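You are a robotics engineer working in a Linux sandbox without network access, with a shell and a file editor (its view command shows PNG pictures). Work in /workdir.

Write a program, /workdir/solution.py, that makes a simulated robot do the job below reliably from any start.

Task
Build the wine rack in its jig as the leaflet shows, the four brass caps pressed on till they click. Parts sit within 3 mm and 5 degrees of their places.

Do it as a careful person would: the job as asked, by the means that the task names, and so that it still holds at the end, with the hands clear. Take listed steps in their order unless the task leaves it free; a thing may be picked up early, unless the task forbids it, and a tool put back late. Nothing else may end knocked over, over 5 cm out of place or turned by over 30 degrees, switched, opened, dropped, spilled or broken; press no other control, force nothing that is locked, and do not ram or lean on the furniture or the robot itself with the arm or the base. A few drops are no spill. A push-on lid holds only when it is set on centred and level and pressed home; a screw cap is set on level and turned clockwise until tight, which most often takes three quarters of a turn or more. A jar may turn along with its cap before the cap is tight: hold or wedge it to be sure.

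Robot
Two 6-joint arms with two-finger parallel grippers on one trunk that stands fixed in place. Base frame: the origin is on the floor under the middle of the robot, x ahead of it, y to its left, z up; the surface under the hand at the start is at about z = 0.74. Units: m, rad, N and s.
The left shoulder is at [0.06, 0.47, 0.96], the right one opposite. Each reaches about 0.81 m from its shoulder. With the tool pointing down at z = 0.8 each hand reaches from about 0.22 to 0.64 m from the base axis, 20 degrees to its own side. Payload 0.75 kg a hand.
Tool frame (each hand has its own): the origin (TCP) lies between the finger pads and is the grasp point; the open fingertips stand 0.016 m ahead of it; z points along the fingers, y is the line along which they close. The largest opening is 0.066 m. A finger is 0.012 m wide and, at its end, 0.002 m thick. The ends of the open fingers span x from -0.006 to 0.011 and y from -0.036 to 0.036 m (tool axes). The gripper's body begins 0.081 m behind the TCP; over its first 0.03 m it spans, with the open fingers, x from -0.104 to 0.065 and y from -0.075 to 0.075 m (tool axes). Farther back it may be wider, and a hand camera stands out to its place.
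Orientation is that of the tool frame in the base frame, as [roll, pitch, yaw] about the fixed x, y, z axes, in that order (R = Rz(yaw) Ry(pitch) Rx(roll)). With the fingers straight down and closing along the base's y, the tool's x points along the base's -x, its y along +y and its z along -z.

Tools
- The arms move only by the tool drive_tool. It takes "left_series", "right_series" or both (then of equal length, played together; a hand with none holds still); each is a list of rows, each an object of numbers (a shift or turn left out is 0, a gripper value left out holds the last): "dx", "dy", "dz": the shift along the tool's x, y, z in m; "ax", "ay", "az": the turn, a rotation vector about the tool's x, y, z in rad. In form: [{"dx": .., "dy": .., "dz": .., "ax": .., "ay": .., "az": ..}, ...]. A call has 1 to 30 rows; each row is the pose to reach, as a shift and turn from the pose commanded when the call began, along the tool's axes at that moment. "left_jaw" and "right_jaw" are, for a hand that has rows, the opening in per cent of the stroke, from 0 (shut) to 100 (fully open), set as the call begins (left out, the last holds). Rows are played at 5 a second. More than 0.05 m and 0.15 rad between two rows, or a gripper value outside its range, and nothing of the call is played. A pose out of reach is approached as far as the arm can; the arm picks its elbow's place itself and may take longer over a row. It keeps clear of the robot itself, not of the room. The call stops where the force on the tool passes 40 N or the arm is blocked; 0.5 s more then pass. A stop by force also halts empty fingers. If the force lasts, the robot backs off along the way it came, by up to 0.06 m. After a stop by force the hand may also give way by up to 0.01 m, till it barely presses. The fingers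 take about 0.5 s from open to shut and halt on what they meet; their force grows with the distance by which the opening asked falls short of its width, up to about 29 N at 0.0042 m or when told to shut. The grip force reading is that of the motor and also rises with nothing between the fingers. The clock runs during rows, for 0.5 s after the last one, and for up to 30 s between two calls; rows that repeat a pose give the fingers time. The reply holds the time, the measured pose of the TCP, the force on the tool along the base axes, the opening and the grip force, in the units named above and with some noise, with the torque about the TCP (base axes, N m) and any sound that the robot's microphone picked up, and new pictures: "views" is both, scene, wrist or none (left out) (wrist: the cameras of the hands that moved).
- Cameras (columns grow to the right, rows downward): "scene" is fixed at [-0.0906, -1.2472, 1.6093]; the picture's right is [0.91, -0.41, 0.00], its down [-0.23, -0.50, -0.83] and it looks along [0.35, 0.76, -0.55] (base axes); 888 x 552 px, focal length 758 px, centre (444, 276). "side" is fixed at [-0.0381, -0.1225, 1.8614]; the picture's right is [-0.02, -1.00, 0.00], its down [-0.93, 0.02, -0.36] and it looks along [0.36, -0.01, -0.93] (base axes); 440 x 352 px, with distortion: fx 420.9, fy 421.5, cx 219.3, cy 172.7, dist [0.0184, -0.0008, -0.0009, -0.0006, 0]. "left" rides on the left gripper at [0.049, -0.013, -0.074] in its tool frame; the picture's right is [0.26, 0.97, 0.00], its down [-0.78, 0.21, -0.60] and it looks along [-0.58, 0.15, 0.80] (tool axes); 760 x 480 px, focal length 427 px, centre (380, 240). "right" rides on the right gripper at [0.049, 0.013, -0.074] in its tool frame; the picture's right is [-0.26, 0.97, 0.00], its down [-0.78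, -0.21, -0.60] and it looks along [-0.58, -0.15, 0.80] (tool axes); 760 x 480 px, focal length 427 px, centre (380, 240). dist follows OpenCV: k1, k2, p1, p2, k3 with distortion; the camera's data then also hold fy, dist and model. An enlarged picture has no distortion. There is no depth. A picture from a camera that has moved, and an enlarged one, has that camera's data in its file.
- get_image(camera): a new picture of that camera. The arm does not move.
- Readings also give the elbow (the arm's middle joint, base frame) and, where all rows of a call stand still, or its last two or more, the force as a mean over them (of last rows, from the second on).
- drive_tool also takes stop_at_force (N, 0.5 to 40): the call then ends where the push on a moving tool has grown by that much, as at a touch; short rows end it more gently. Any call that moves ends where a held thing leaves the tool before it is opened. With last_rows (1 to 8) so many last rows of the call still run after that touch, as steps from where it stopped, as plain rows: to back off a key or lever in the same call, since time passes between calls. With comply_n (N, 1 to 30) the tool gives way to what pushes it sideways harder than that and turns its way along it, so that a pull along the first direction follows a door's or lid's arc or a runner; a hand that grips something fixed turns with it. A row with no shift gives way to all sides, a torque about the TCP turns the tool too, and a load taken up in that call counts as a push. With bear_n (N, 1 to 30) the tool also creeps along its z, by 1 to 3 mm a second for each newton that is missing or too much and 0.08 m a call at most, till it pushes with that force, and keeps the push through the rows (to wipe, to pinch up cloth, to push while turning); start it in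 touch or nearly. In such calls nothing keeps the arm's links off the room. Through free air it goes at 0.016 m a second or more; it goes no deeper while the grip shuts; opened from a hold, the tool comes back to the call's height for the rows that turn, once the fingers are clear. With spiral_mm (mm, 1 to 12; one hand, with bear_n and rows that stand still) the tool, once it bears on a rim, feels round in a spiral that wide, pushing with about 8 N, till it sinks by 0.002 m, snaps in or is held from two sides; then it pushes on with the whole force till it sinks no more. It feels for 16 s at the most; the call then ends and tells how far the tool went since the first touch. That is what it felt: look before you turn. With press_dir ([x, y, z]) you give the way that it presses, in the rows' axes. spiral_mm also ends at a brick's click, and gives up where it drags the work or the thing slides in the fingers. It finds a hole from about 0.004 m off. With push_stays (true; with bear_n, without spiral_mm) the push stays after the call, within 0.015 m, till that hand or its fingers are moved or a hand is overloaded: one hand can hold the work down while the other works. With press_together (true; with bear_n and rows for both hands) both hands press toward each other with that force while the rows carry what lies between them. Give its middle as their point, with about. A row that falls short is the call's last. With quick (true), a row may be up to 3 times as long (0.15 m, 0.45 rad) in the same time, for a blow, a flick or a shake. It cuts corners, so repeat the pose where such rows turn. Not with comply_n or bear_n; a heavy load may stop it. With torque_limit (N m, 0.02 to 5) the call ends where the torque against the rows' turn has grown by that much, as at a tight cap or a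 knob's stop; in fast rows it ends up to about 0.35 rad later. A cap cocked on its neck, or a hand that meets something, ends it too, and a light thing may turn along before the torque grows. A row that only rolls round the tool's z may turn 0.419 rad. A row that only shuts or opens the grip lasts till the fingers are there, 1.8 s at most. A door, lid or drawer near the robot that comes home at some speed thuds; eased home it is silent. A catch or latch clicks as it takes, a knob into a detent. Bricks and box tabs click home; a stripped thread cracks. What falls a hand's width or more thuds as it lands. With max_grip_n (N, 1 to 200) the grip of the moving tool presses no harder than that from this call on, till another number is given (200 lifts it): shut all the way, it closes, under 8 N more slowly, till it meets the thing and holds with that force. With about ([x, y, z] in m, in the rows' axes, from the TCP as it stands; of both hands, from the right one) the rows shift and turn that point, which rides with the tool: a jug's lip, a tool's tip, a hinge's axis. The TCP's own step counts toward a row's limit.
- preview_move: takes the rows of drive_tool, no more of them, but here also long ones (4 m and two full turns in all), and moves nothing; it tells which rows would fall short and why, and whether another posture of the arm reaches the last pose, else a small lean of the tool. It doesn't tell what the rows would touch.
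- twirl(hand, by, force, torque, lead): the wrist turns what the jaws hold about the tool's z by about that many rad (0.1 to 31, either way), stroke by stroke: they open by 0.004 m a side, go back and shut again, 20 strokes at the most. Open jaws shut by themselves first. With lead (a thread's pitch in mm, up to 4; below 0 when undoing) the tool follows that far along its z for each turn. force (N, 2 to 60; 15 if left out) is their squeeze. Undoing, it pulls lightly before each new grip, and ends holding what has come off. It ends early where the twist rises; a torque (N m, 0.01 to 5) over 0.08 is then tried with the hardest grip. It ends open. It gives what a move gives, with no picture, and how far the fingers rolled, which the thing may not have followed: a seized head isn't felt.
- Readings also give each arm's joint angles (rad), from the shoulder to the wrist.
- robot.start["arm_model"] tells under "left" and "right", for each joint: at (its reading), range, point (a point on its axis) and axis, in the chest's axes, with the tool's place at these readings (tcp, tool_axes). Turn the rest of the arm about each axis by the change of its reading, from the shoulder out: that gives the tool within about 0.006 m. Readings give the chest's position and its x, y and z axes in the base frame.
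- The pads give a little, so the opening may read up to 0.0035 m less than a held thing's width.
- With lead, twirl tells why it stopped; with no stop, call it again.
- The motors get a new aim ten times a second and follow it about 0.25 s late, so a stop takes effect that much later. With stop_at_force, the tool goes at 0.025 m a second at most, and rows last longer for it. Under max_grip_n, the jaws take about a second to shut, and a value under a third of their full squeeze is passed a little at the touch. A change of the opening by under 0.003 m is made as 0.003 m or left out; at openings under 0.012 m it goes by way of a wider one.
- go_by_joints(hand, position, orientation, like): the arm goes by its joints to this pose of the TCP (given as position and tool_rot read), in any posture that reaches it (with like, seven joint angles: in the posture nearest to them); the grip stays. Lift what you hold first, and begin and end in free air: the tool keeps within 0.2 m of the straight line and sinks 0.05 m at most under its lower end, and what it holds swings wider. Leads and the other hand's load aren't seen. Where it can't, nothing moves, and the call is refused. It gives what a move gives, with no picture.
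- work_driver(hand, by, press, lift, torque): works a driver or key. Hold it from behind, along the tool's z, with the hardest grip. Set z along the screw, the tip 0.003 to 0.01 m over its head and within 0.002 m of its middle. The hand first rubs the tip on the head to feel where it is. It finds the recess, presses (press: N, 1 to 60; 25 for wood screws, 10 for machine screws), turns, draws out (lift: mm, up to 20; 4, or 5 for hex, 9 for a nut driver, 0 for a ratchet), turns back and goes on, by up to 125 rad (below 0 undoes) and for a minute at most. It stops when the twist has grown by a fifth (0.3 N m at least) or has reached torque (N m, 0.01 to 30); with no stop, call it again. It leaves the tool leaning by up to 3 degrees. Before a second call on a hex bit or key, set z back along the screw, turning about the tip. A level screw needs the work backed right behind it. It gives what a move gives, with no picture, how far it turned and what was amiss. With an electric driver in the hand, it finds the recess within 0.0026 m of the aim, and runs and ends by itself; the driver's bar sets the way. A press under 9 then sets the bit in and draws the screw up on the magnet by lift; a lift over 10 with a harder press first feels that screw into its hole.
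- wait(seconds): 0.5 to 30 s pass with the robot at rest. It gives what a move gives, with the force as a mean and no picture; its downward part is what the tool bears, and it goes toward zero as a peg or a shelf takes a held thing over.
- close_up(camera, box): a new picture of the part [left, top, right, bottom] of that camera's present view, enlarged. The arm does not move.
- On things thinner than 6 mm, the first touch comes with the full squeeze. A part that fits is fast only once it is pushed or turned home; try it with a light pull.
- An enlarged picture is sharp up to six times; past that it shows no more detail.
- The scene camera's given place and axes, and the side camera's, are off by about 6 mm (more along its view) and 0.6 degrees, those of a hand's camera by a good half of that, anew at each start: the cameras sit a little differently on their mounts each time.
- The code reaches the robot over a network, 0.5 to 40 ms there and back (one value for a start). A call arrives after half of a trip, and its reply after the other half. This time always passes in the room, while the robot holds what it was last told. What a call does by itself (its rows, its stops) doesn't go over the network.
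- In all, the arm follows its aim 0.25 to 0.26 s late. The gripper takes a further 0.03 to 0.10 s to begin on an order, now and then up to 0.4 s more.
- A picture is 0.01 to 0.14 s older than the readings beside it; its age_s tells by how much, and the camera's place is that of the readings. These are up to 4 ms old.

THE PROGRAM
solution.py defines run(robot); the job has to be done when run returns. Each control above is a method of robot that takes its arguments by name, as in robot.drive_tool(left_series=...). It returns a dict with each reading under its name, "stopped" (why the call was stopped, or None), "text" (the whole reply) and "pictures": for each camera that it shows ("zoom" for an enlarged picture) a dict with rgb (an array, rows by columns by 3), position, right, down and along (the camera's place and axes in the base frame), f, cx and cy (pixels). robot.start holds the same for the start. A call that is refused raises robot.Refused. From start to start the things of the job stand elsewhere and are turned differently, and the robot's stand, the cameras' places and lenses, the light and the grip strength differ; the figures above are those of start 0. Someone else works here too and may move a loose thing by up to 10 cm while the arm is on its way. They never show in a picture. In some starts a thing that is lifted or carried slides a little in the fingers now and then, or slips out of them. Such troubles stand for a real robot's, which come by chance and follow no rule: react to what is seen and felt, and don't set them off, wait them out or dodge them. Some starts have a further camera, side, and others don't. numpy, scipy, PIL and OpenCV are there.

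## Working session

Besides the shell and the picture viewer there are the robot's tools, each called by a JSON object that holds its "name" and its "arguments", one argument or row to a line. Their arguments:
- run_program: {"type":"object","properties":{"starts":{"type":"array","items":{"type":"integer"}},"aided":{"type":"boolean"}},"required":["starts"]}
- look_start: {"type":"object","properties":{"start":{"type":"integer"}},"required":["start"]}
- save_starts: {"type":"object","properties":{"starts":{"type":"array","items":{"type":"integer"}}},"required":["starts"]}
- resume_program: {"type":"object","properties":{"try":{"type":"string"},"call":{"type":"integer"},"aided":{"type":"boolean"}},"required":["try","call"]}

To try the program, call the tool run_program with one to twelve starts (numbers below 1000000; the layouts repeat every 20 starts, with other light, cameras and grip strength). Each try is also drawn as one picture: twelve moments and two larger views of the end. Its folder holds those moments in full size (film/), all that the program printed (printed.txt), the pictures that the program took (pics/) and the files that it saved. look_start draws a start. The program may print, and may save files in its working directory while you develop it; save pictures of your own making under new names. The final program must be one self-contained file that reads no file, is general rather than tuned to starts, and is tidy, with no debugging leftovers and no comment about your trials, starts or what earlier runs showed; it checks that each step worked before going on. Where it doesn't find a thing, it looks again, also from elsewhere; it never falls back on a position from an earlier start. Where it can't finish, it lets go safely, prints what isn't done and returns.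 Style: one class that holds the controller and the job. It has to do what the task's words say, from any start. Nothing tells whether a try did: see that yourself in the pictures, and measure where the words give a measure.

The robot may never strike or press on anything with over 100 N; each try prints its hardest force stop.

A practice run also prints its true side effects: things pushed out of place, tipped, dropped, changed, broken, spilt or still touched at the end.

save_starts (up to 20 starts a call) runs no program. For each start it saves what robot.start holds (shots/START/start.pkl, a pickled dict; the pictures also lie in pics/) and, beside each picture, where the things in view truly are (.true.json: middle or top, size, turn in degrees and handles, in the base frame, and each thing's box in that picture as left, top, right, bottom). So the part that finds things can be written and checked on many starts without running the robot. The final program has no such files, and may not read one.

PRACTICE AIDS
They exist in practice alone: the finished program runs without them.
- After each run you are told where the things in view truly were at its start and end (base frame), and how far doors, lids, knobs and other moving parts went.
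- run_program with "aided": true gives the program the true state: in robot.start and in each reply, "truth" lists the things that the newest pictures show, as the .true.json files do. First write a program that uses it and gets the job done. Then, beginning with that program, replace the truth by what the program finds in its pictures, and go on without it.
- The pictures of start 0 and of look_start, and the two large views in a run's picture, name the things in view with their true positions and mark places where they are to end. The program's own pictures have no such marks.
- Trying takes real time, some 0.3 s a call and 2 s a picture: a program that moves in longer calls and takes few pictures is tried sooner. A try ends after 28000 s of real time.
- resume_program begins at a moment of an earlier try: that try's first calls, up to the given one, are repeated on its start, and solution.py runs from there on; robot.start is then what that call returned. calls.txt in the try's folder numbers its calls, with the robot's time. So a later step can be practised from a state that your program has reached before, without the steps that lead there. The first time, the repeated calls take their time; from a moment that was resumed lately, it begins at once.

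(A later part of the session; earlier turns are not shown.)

```bash
cd /workdir; ls; ls dev; wc -l dev/*.py; cat dev/geo.py
```

```text
dev
pics
runs
shots
solution.py
start0
__pycache__
a1.py
a2.py
a3.py
a4.py
a5.py
a6.py
a7.out
a7.py
dims.py
geo.py
kin.py
lg.py
loc0.pkl
loc20.pkl
m1.png
m2.png
m3.png
mont.py
mounts.pkl
s0.pkl
s1.pkl
tr.py
u.py
v1.py
v2.py
   17 dev/a1.py
   31 dev/a2.py
   15 dev/a3.py
   16 dev/a4.py
   24 dev/a5.py
   42 dev/a6.py
   34 dev/a7.py
   40 dev/dims.py
  278 dev/geo.py
   34 dev/kin.py
    6 dev/lg.py
   14 dev/mont.py
   14 dev/tr.py
   25 dev/u.py
   37 dev/v1.py
   72 dev/v2.py
  699 total
import cv2
import numpy as np
from types import SimpleNamespace as Record
from scipy.spatial import ConvexHull
from scipy.spatial.transform import Rotation

MM, DEG = 1e-3, np.pi / 180
TABLE, PLY, OAK, DARK, STOP, BRASS, ROBOT, BEECH, CARD = range(9)

def unit(v):
    v = np.asarray(v, float)
    return v / np.maximum(np.linalg.norm(v, axis=-1, keepdims=True), 1e-12)

def turn(axis, angle):
    c, s = np.cos(angle), np.sin(angle)
    i, j = (axis + 1) % 3, (axis + 2) % 3
    R = np.eye(3)
    R[i, i], R[i, j], R[j, i], R[j, j] = c, -s, s, c
    return R

def pose_of(position=(0, 0, 0), R=np.eye(3)):
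    T = np.eye(4)
    T[:3, :3], T[:3, 3] = R, position
    return T

def inverse(T):
    return pose_of(-T[:3, :3].T @ T[:3, 3], T[:3, :3].T)

def carry(T, points):
    return np.asarray(points) @ T[:3, :3].T + T[:3, 3]

def step_pose(step):
    return pose_of(step[:3], cv2.Rodrigues(np.asarray(step[3:], float))[0])

def pose_step(T):
    return np.r_[T[:3, 3], Rotation.from_matrix(T[:3, :3]).as_rotvec()]

def spread(shift, angle):
    return np.diag(np.r_[np.ones(3) * shift, np.ones(3) * angle] ** 2)

def box(lo, hi):
    return np.array([[x, y, z] for x in (lo[0], hi[0]) for y in (lo[1], hi[1]) for z in (lo[2], hi[2])], float)

def ring(radius, z, x=0, y=0, n=24):
    a = np.arange(n) * 2 * np.pi / n
    return np.c_[x + radius * np.cos(a), y + radius * np.sin(a), np.full(n, z)]

def planes_of(points):
    eq = ConvexHull(points).equations
    return eq[np.unique(eq.round(6), axis=0, return_index=True)[1]]

def loop_edges(upper, before, after):
    """Edges of a closed loop of points, between the faces that run to two neighbouring loops."""
    a, b = upper, np.roll(upper, -1, 0)
    return np.stack([a, b, unit(np.cross(b - a, a - before)), unit(np.cross(b - a, after - a))], 1)

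def make_shape(pieces, edges, cones=(), spacing=MM):
    """pieces: (material, corner points) of convex solids; edges: rows of end, end, normal, normal; cones: r0, z0, r1, z1."""
    edges = np.concatenate(edges)
    length = np.linalg.norm(edges[:, 1] - edges[:, 0], axis=1)
    count = np.maximum(np.round(length / spacing), 1).astype(int)
    index = np.repeat(np.arange(len(edges)), count)
    share = np.concatenate([(np.arange(n) + .5) / n for n in count])
    corners = np.concatenate([p for _, p in pieces])
    return Record(pieces=[(m, planes_of(p)) for m, p in pieces], lo=corners.min(0), hi=corners.max(0), edges=edges, index=index, share=share,
                  bounds=planes_of(box(corners.min(0), corners.max(0))), cones=cones, corners=corners)

def block_edges(loops):
    """Edges of a convex block given as loops from the bottom up (anticlockwise from above)."""
    flat = lambda p: (p + p.mean(0)) / 2
    padded = [flat(loops[0])] + loops + [flat(loops[-1])]
    edges = [loop_edges(padded[k], padded[k - 1], padded[k + 1]) for k in range(1, len(padded) - 1)]
    for k, low in enumerate(loops[:-1]):
        if len(low) < 10:
            face = edges[k][:, 3]
            edges.append(np.stack([low, loops[k + 1], face, np.roll(face, 1, 0)], 1))
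    return edges

def oblong(x, y, hx, hy, z):
    return np.array([[x - hx, y - hy, z], [x + hx, y - hy, z], [x + hx, y + hy, z], [x - hx, y + hy, z]])

def hole_edges(radius, z, x, y, up):
    rim = ring(radius, z, x, y)
    inward = unit([x, y, z] - (rim + np.roll(rim, -1, 0)) / 2)
    return np.stack([rim, np.roll(rim, -1, 0), np.tile([0., 0, up], (len(rim), 1)), inward], 1)

D = dict(bx=135, by=140, bt=8, pitch=104, sg=15.25, sy=76, shx=4.7, shy=10, ey=133, ehx=12, ehy=6.4, sh=6, sc=2, screw=52, screwr=3.5,
         L=126, W=9.9, H=9, nw=10.4, nd=0.1, ch=1., hr=4.55,
         hx=18, hy=100, hh=22, pr=9.95, pb=105, tr=4., tt=26, tb=17, tc=1.2, pc=0.6,
         cr=11., ch0=14., crt=9.3, ch1=11., crb=10.7, ch2=.5)

def jig_shape(d=D):
    d = Record(**{k: v * MM for k, v in d.items()})
    loops = [oblong(0, 0, d.bx, d.by, z) for z in (-d.bt, 0)]
    pieces, edges = [(PLY, np.concatenate(loops))], block_edges(loops)
    for sx in (-1, 1):
        for sy in (-1, 1):
            edges.append(hole_edges(d.screwr, 0, sx * d.screw, sy * d.screw, 1))
            for x, y, hx, hy in ((d.pitch - d.sg, d.sy, d.shx, d.shy), (d.pitch + d.sg, d.sy, d.shx, d.shy), (d.pitch, d.ey, d.ehx, d.ehy)):
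                loops = [oblong(sx * x, sy * y, hx - cut, hy - cut, z) for cut, z in ((0, 0), (0, d.sh - d.sc), (d.sc, d.sh))]
                pieces.append((STOP, np.concatenate(loops)))
                edges += block_edges(loops)
    return make_shape(pieces, edges)

def bar_shape(material, notches, holes, d=D):
    d = Record(**{k: v * MM for k, v in d.items()})
    outline, pieces, start, before = [], [], -d.L, 0
    for side in (-1, 1):
        line = [(-d.L, side * d.H)]
        for x, notch in zip((-d.pitch, 0, d.pitch), notches):
            if notch == side:
                line += [(x + s * u, side * z) for s in (-1, 1) for u, z in ((d.nw + d.ch, d.H), (d.nw, d.H - d.ch), (d.nw, -d.nd))[::-s]]
        outline += (line + [(d.L, side * d.H)])[::-side]
    for x, notch in zip((-d.pitch, 0, d.pitch, None), notches + (0,)):
        end = d.L if x is None else x - d.nw
        cut = [(u + s * c, z) for u, s, n in ((start, 1, before), (end, -1, notch)) for side in (-1, 1)
               for c, z in (((d.ch, side * d.H), (0, side * (d.H - d.ch))) if n == side else ((0, side * d.H),))]
        pieces.append((material, np.array([[u, y, z] for u, z in cut for y in (-d.W, d.W)])))
        if x is not None:
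            pieces.append((material, box((end, -d.W, -notch * d.H), (x + d.nw, d.W, -notch * d.nd))))
            start, before = x + d.nw, notch
    near, far = [np.array([[x, y, z] for x, z in outline]) for y in (-d.W, d.W)]
    run = unit(np.roll(near, -1, 0) - near)
    face = np.c_[run[:, 2], run[:, 1], -run[:, 0]]
    edges = [np.stack([p, np.roll(p, -1, 0), face, np.tile([0., y, 0], (len(p), 1))], 1) for p, y in ((near, -1), (far, 1))]
    edges.append(np.stack([near, far, face, np.roll(face, 1, 0)], 1))
    if holes:
        for x in (-d.pitch, d.pitch):
            edges += [hole_edges(d.hr, side * (-d.nd if notches[0] == side else d.H), x, 0, side) for side in (-1, 1)]
    return make_shape(pieces, edges)

def turned_shape(sections):
    pieces, edges, cones = [], [], []
    for material, profile in sections:
        loops = [ring(r, z) for r, z in profile]
        pieces.append((material, np.concatenate([ring(r, z, n=16) for r, z in profile])))
        edges += block_edges(loops)
        cones += [a + b for a, b in zip(profile, profile[1:])]
    return make_shape(pieces, edges, cones)

def post_shape(d=D):
    d = Record(**{k: v * MM for k, v in d.items()})
    return turned_shape([(OAK, [(d.pr, 0), (d.pr, d.pb - d.pc), (d.pr - d.pc, d.pb)]),
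                         (BEECH, [(d.tr - d.tc, -d.tb), (d.tr, d.tc - d.tb), (d.tr, 0)]),
                         (BEECH, [(d.tr, d.pb), (d.tr, d.pb + d.tt - d.tc), (d.tr - d.tc, d.pb + d.tt)])])

def cap_shape(d=D):
    d = Record(**{k: v * MM for k, v in d.items()})
    return turned_shape([(BRASS, [(d.crb, 0), (d.cr, d.ch2), (d.cr, d.ch1), (d.crt, d.ch0)])])

def holder_shape(d=D):
    d = Record(**{k: v * MM for k, v in d.items()})
    loops = [oblong(0, 0, d.hx, d.hy, z) for z in (0, d.hh)]
    return make_shape([(PLY, np.concatenate(loops))], block_edges(loops))

def shapes(d=D):
    return dict(jig=jig_shape(d), holder=holder_shape(d), post=post_shape(d), cap=cap_shape(d),
                rail=bar_shape(OAK, (1, 1, 1), True, d), cross=bar_shape(OAK, (-1, 1, -1), True, d),
                middle=bar_shape(DARK, (-1, 1, -1), False, d), key=bar_shape(DARK, (-1, -1, -1), False, d))

def frame(pose, cov=None, shape=None, parent=None, **more):
    return Record(pose=pose, cov=cov, shape=shape, parent=parent, **more)

def world(f):
    return f.pose if f.parent is None else world(f.parent) @ f.pose

def chain(f):
    return [] if f is None else [f] + chain(f.parent)

def project(view, points, T=None):
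    p = carry(inverse(world(view.camera) if T is None else T), points)
    return p[:, :2] / np.maximum(p[:, 2:], 1e-4) * view.f + view.centre, p[:, 2]

def rays(view, pixels):
    return np.c_[(pixels - view.centre) / view.f, np.ones(len(pixels))] @ world(view.camera)[:3, :3].T

def enter(planes, origin, directions):
    height, rate = planes[:, :3] @ origin + planes[:, 3], directions @ planes[:, :3].T
    with np.errstate(divide='ignore', invalid='ignore'):
        t = -height / rate
    first, last = np.where(rate < 0, t, -np.inf).max(1), np.where(rate >= 0, t, np.inf).min(1)
    return np.where((first < last) & (last > 0), first, np.inf)

def cast(view, pixels, bodies):
    """Depth, material and body index of what each pixel should show."""
    origin, directions = world(view.camera)[:3, 3], rays(view, pixels)
    depth, material, owner = np.full(len(pixels), np.inf), np.full(len(pixels), TABLE), np.full(len(pixels), -1)
    for k, body in enumerate(bodies):
        back = inverse(world(body))
        o, d = carry(back, origin), directions @ back[:3, :3].T
        near = np.flatnonzero(enter(body.shape.bounds, o, d) < depth)
        for stuff, planes in body.shape.pieces if len(near) else ():
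            t = enter(planes, o, d[near])
            hit = t < depth[near]
            depth[near[hit]], material[near[hit]], owner[near[hit]] = t[hit], stuff, k
    return depth, material, owner

def outline(view, body, gap):
    """Points on the body's edges that face the camera, about gap pixels apart: place, tangent, edge."""
    shape, T = body.shape, world(body)
    eye = carry(inverse(T), world(view.camera)[:3, 3])
    sight = unit(eye - shape.edges[:, 0])
    facing = np.maximum((sight * shape.edges[:, 2]).sum(1), (sight * shape.edges[:, 3]).sum(1)) > .02
    use = facing[shape.index]
    edge, share = shape.index[use], shape.share[use, None]
    ends = shape.edges[edge]
    points, along = ends[:, 0] + share * (ends[:, 1] - ends[:, 0]), unit(ends[:, 1] - ends[:, 0])
    for k, (r0, z0, r1, z1) in enumerate(shape.cones):
        c = (r0 + (r1 - r0) / (z1 - z0) * (eye[2] - z0)) / np.hypot(*eye[:2])
        n = max(int((z1 - z0) / MM), 1)
        for side in (-1, 1) if abs(c) < 1 else ():
            a = np.arctan2(eye[1], eye[0]) + side * np.arccos(c)
            low, high = [np.array([r * np.cos(a), r * np.sin(a), z]) for r, z in ((r0, z0), (r1, z1))]
            points = np.r_[points, low + (np.arange(n)[:, None] + .5) / n * (high - low)]
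            along, edge = np.r_[along, np.tile(unit(high - low), (n, 1))], np.r_[edge, np.full(n, -1 - 2 * k - (side > 0))]
            share = np.r_[share, (np.arange(n)[:, None] + .5) / n]
    pixel, depth = project(view, carry(T, points))
    run = project(view, carry(T, points + along * MM))[0] - pixel
    use = np.flatnonzero((depth > .02) & (pixel > 3).all(1) & (pixel < view.size - 4).all(1))
    use = use[np.diff(np.cumsum(np.linalg.norm(run[use], axis=1)) // gap, prepend=-1) > 0]
    return points[use], pixel[use], depth[use], unit(run[use]), edge[use], share[use, 0]

def samples(view, bodies, occluders, gap=7):
    """Visible edge points of the bodies with their normal in the picture and the materials on both sides."""
    found = [outline(view, body, gap) for body in bodies]
    point, pixel, depth, run, edge, share = [np.concatenate(x) for x in zip(*found)]
    body = np.repeat(np.arange(len(bodies)), [len(x[0]) for x in found])
    normal = np.c_[-run[:, 1], run[:, 0]]
    hit, material, owner = [x.reshape(3, -1) for x in cast(view, np.r_[pixel, pixel - 2 * normal, pixel + 2 * normal], occluders)]
    use = hit[0] > depth - .4 * MM
    use &= (hit[1:] > depth - 3 * MM - 12 * depth / view.f).all(0)
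    return Record(point=point[use], pixel=pixel[use], depth=depth[use], normal=normal[use], body=body[use], edge=edge[use], share=share[use],
                  sides=material[1:, use].T, owners=owner[1:, use].T)

def make_view(picture, camera):
    rgb = picture['rgb'].astype(np.float32)
    return Record(rgb=rgb, camera=camera, f=picture['f'], centre=np.array([picture['cx'], picture['cy']]) - .5, size=np.array(rgb.shape[1::-1]))

def camera_pose(picture):
    R = Rotation.from_matrix(np.array([picture[k] for k in ('right', 'down', 'along')]).T).as_matrix()
    return pose_of(picture['position'], R)

def tone(rgb):
    c = np.log(rgb + 8)
    return np.stack([c.mean(-1), c[..., 0] - c[..., 1], c[..., 2] - c[..., 1]], -1)

def profiles(view, s, reach):
    offsets = np.arange(-reach - 3, reach + 4)
    run = s.normal[:, None, ::-1] * [1, -1]
    at = s.pixel[:, None] + offsets[None, :, None] * s.normal[:, None]
    return sum(cv2.remap(view.rgb, (at + k * run).astype(np.float32), None, cv2.INTER_LINEAR, borderMode=cv2.BORDER_REPLICATE) for k in (-2, -1, 0, 1, 2)) / 5

def jacobian(view, s, bodies, free):
    """Change of each sample's pixel with the steps of the free frames: samples x 2 x parameters."""
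    C = world(view.camera)
    J = np.zeros((len(s.point), 2, 6 * len(free)))
    for k, body in enumerate(bodies):
        use = s.body == k
        P = carry(world(body), s.point[use])
        p = carry(inverse(C), P)
        lens = view.f / p[:, 2, None, None] * (C[:3, :2].T[None] - (p[:, :2] / p[:, 2:])[:, :, None] * C[:3, 2])
        for i, f in enumerate(free):
            sign = any(f is g for g in chain(body)) - any(f is g for g in chain(view.camera))
            if sign:
                T = world(f)
                local = lens @ T[:3, :3]
                J[use, :, 6 * i:6 * i + 6] = sign * np.concatenate([local, np.cross(carry(inverse(T), P)[:, None], local)], 2)
    return J

F = dict(x0=-.3, x1=9.8, t0=1.3, xa=-8.8, xb=21.4, tb=17.9)
def finger_shape(side, d=F):
    d = Record(**{k: v * MM for k, v in d.items()})
    loops = [oblong((a + b) / 2, side * t / 2, (b - a) / 2, t / 2, z) for a, b, t, z in ((d.xa, d.xb, d.tb, -.034), (d.x0, d.x1, d.t0, .016))]
    ends = [[x, side * y, z] for x, z in ((d.xb, -.034), (.024, -.042), (.029, -.047), (.0315, -.055), (.029, -.062), (.02, -.066), (.02, -.09), (-.022, -.09), (-.022, -.06), (d.xa, -.034))
            for y in (0 if x < .025 else -.001, .018 if z > -.04 else .026)]
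    edges = block_edges(loops)
    return make_shape([(ROBOT, np.concatenate(loops)), (ROBOT, np.array(ends))], edges[1:])
MOUNTS = {'right': step_pose([0.049, 0.013, -0.074, -0.44856, -0.58137, 1.758]), 'left': step_pose([0.049, -0.013, -0.074, -0.54316, -0.4183, 1.26305])}
```

```bash
cd /workdir; cat dev/v2.py; cat dev/kin.py; cat dev/u.py
```

```text
from geo import *
from scipy.linalg import block_diag
from u import load
import pickle,os
MEAN=np.array([[0,0,0],[.5,.32,-.24],[.05,.41,-.13],[-.55,.3,.08],[0,.85,-.25],[0,.35,-.7],[-.5,.12,.25],[.7,.33,-.12],[.5,.15,.2]])
COV=np.array([np.diag(np.array(s)**2) for s in [[.3,.05,.07],[.25,.035,.06],[.4,.05,.09],[.3,.06,.08],[.3,.12,.12],[.4,.1,.2],[.3,.05,.1],[.2,.04,.06],[.3,.05,.08]]])
if os.path.exists('/workdir/dev/colours.pkl'): MEAN,COV=pickle.load(open('/workdir/dev/colours.pkl','rb'))
def colour_table():
    axes=[np.linspace(-1.6,1.6,48),np.linspace(-.4,1.2,64),np.linspace(-1.3,.7,64)]
    g=np.stack(np.meshgrid(*axes,indexing='ij'),-1)
    like=np.stack([(1+np.einsum('...i,ij,...j',g-m,np.linalg.inv(c),g-m)/6)**-4.5/np.sqrt(np.linalg.det(c)) for m,c in zip(MEAN,COV)],-1)
    return (like/(like.sum(-1,keepdims=True)+2)).astype(np.float32)
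LUT=colour_table()
def materials(t,cast):
    k=np.clip(np.round((t-cast-[-1.6,-.4,-1.3])*[47/3.2,63/1.6,63/2.]).astype(int),0,[47,63,63])
    return LUT[k[...,0],k[...,1],k[...,2]]
def table_tone(rgb):
    t=tone(cv2.resize(rgb.astype(np.float32),None,fx=.2,fy=.2,interpolation=cv2.INTER_AREA)).reshape(-1,3)
    t=t[t[:,0]>3.7]; g=-t[:,1]-.4*t[:,2]; c=np.median(t[g>np.percentile(g,96)],0)
    for _ in range(4): c=np.median(t[np.linalg.norm((t-c)/[.6,.07,.12],axis=1)<1],0)
    return c
def find_edges(view,s,reach,K=3):
    pr=profiles(view,s,reach); t=tone(pr)
    st=np.linalg.norm((t[:,3:-1]-t[:,1:-3])*[1,2.,1],axis=2)
    peak=(st[:,1:-1]>=st[:,:-2])&(st[:,1:-1]>st[:,2:])
    p=materials(tone((pr[:,1:]+pr[:,:-1])/2),view.camera.cast); r=np.arange(len(pr))
    a,b=p[r,:,s.sides[:,0]],p[r,:,s.sides[:,1]]; n=2*reach+1
    a0,a1,b0,b1=a[:,:n],a[:,5:],b[:,:n],b[:,5:]
    same=(s.sides[:,0]==s.sides[:,1])[:,None]
    fits=np.where(same,.1+.5*np.minimum(a0,a1),.1+.9*np.clip(a0-a1+b1-b0,0,1))
    sc=peak*fits*np.clip((st[:,1:-1]-.03)/.15,0,1)
    k=np.argsort(-sc,1)[:,:K]; r=r[:,None]
    g=np.linalg.norm(pr[:,3:-1]-pr[:,1:-3],axis=2)
    w=np.stack([g[r,k+1+o] for o in (-1,0,1)],-1)**2
    return k-reach+(w[...,2]-w[...,0])/np.maximum(w.sum(-1),1e-6)*1.3,sc[r,k]
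def search(view,bodies,occ,free,fixed=(),rng=np.random.default_rng(0),n=1500):
    s=samples(view,bodies,occ,9); use=np.flatnonzero(s.sides[:,0]!=s.sides[:,1])
    if len(use)<10: return 0
    use=rng.permutation(use)[:350]
    J=jacobian(view,s,bodies,free)[use]; root=np.linalg.cholesky(block_diag(*[f.cov for f in free])); J=(J@root).astype(np.float32)
    small=cv2.resize(view.rgb,None,fx=.5,fy=.5,interpolation=cv2.INTER_AREA); p=materials(tone(small),view.camera.cast)
    x=rng.normal(size=(n,len(root))).astype(np.float32); size=np.sqrt((J**2).sum((1,2)).mean())
    metric=np.einsum('nij,nik->jk',J,J)/len(J)
    for scale in np.geomspace(max(size/4,3),2.5,5):
        m=np.pad(cv2.GaussianBlur(p,(0,0),scale/3),((1,1),(1,1),(0,0)))
        at=(s.pixel[use]/2+.75).astype(np.float32)+(x@J.reshape(-1,len(root)).T).reshape(len(x),-1,2)/2; score=-.004*(x**2).sum(1)
        for side in (-1,1):
            q=np.clip(at+side*scale/2*s.normal[use]+.5,0,[m.shape[1]-1,m.shape[0]-1]).astype(int); k=(q[...,1]*m.shape[1]+q[...,0])*m.shape[2]
            score+=side*(m.take(k+s.sides[use,1])-m.take(k+s.sides[use,0])).mean(1)/2
        order=np.argsort(-score); best=x[order[0]]
        jitter=np.linalg.cholesky(np.linalg.inv(metric/(scale*.45)**2+np.eye(len(root))*3))
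        x=(x[order[(rng.random(n//2)**2*n/25).astype(int)]]+rng.normal(size=(n//2,len(root)))@jitter.T).astype(np.float32); x[0]=best
    for f,step in zip(free,(root@best).reshape(-1,6)): f.pose=f.pose@step_pose(step)
    return score.max()
def fit(views,bodies,occ,free,reaches=(8,4,3),gap=7,verbose=False,prior=None,out=None):
    prior=prior or [f.pose.copy() for f in free]; info=block_diag(*[np.linalg.inv(f.cov) for f in free])
    for reach in reaches:
        S=[(v,samples(v,bodies,occ,gap)) for v in views]; S=[(v,s) for v,s in S if len(s.point)]
        if not S: return 0
        M=[find_edges(v,s,reach) for v,s in S]
        J=np.concatenate([np.einsum('ij,ijk->ik',s.normal,jacobian(v,s,bodies,free)) for v,s in S])
        off=np.concatenate([m[0] for m in M]); q=np.concatenate([m[1] for m in M])
        x0=np.concatenate([pose_step(inverse(p)@f.pose) for p,f in zip(prior,free)]); x=np.zeros(len(x0))
        for sig in np.geomspace(reach*.7,max(.8,reach/5),8):
            r=off-(J@x)[:,None]; w=q*np.exp(-.5*(r/sig)**2); w=w/(w.sum(1,keepdims=True)+.2)
            W=w.sum(1)/max(sig,1)**2; y=(w*off).sum(1)/max(sig,1)**2
            H=(J*W[:,None]).T@J+info; x=np.linalg.solve(H,J.T@y-info@x0)
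        for i,f in enumerate(free): f.pose=f.pose@step_pose(x[6*i:6*i+6])
        if verbose: print(reach,len(J),'support',w.sum(1).mean().round(2),'rms',np.sqrt((w*r*r).sum()/w.sum()).round(2))
    if out is not None: out.update(cov=np.linalg.inv(H),n=len(J),rms=np.sqrt((w*r*r).sum()/max(w.sum(),1e-9)))
    return w.sum(1).mean()
from v1 import draw
import numpy as np
from scipy.spatial.transform import Rotation as Ro
def rx(a): c,s=np.cos(a),np.sin(a); return np.array([[1,0,0],[0,c,-s],[0,s,c]])
def ry(a): c,s=np.cos(a),np.sin(a); return np.array([[c,0,s],[0,1,0],[-s,0,c]])
def rz(a): c,s=np.cos(a),np.sin(a); return np.array([[c,-s,0],[s,c,0],[0,0,1]])
UP=np.array([0.05955,0,0.3]); FORE=0.3; HAND=0.2
TOOL=np.array([[0,0,1.],[0,1,0],[-1,0,0]])
SH={'left':np.array([0.06,0.47,0.96]),'right':np.array([0.06,-0.47,0.96])}
def qread(r,h):
    q=np.array(r[h+'_joint angles'])[[0,1,3,4,5,6]]
    return q*([-1,1,1,-1,1,-1] if h=='left' else 1)
def fk(h,q):
    R=rz(q[0])@ry(q[1]); e=SH[h]+R@UP; R=R@ry(q[2]-np.pi/2); w=e+R[:,0]*FORE
    R=R@rx(q[3])@ry(q[4])@rx(q[5]); return w+R[:,0]*HAND, R@TOOL
def ik(h,p,R,like=None):
    w=p-R[:,2]*HAND-SH[h]; a=np.linalg.norm(UP); d=np.linalg.norm(w); off=np.arctan2(UP[0],UP[2])
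    if d>=a+FORE: return None
    q0=np.arctan2(w[1],w[0]); th=np.arctan2(np.hypot(w[0],w[1]),w[2])
    A=np.arccos((a*a+d*d-FORE**2)/(2*a*d)); B=np.arccos((FORE**2+d*d-a*a)/(2*FORE*d))
    q1=th-A-off; q2=th+B-q1
    M=(rz(q0)@ry(q1+q2-np.pi/2)).T@R@TOOL.T
    q4=np.arccos(np.clip(M[0,0],-1,1)); q3=np.arctan2(M[1,0],-M[2,0]); q5=np.arctan2(M[0,1],M[0,2])
    w=lambda x:(x+np.pi)%(2*np.pi)-np.pi
    s=[np.array([q0,q1,q2,q3,q4,q5]),np.array([q0,q1,q2,w(q3+np.pi),-q4,w(q5+np.pi)])]
    if like is None: return s[0]
    return min(s,key=lambda q:np.abs(q-like).sum())
if __name__=='__main__':
    import pickle
    from u import pose
    np.set_printoptions(precision=4,suppress=True)
    for s in range(3):
        st=pickle.load(open(f'/workdir/shots/{s}/start.pkl','rb'))
        for h in SH:
            q=qread(st,h); p,R=fk(h,q); P,Q=pose(st,h); print(h,(p-P)*1000,Ro.from_matrix(R@Q.T).as_rotvec(), ik(h,P,Q,q)-q)
import numpy as np, time, os, sys, pickle, json, cv2
from scipy.spatial.transform import Rotation as Ro
def pose(r,h):
    return np.array(r[h+'_position']), Ro.from_euler('xyz', r[h+'_tool_rot']).as_matrix()
def down(yaw=0,tilt=(0,0,0)):
    return Ro.from_rotvec(tilt).as_matrix()@Ro.from_euler('z',yaw).as_matrix()@np.diag([-1.,1,-1])
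def proj(c,P):
    P=np.atleast_2d(P)-np.array(c['position']); z=P@np.array(c['along'])
    return np.stack([c['cx']+c['f']*(P@np.array(c['right']))/z, c['cy']+c['f']*(P@np.array(c['down']))/z],1)
def back(c,uv,z):
    uv=np.atleast_2d(uv)
    d=np.array(c['along'])+np.outer((uv[:,0]-c['cx'])/c['f'],c['right'])+np.outer((uv[:,1]-c['cy'])/c['f'],c['down'])
    return np.array(c['position'])+d*((z-c['position'][2])/d[:,2])[:,None]
def load(f):
    c=json.load(open(f.replace('.png','.json'))); c['rgb']=cv2.imread(f)[:,:,::-1].copy(); return c
def zoom(robot,cam,c,P,k):
    u,v=proj(c,P)[0]; H,W=c['rgb'].shape[:2]; w,h=W/k/2,H/k/2
    u=np.clip(u,w,W-w); v=np.clip(v,h,H-h)
    return robot.close_up(camera=cam,box=[int(u-w),int(v-h),int(u+w),int(v+h)])['pictures']['zoom']
def go(robot,h,p,R,verbose=True):
    p=np.array(p)
    r=robot.go_by_joints(hand=h,position=list(map(float,p)),orientation=list(map(float,Ro.from_matrix(R).as_euler('xyz'))))
    pp,RR=pose(r,h)
    if verbose: print('go',h,p,'err',np.round((pp-p)*1000,1),np.round(np.degrees(Ro.from_matrix(RR@R.T).as_rotvec()),2),'t',r['time'], r[h+'_contact_force'], r[h+'_joint angles'])
    return r
```

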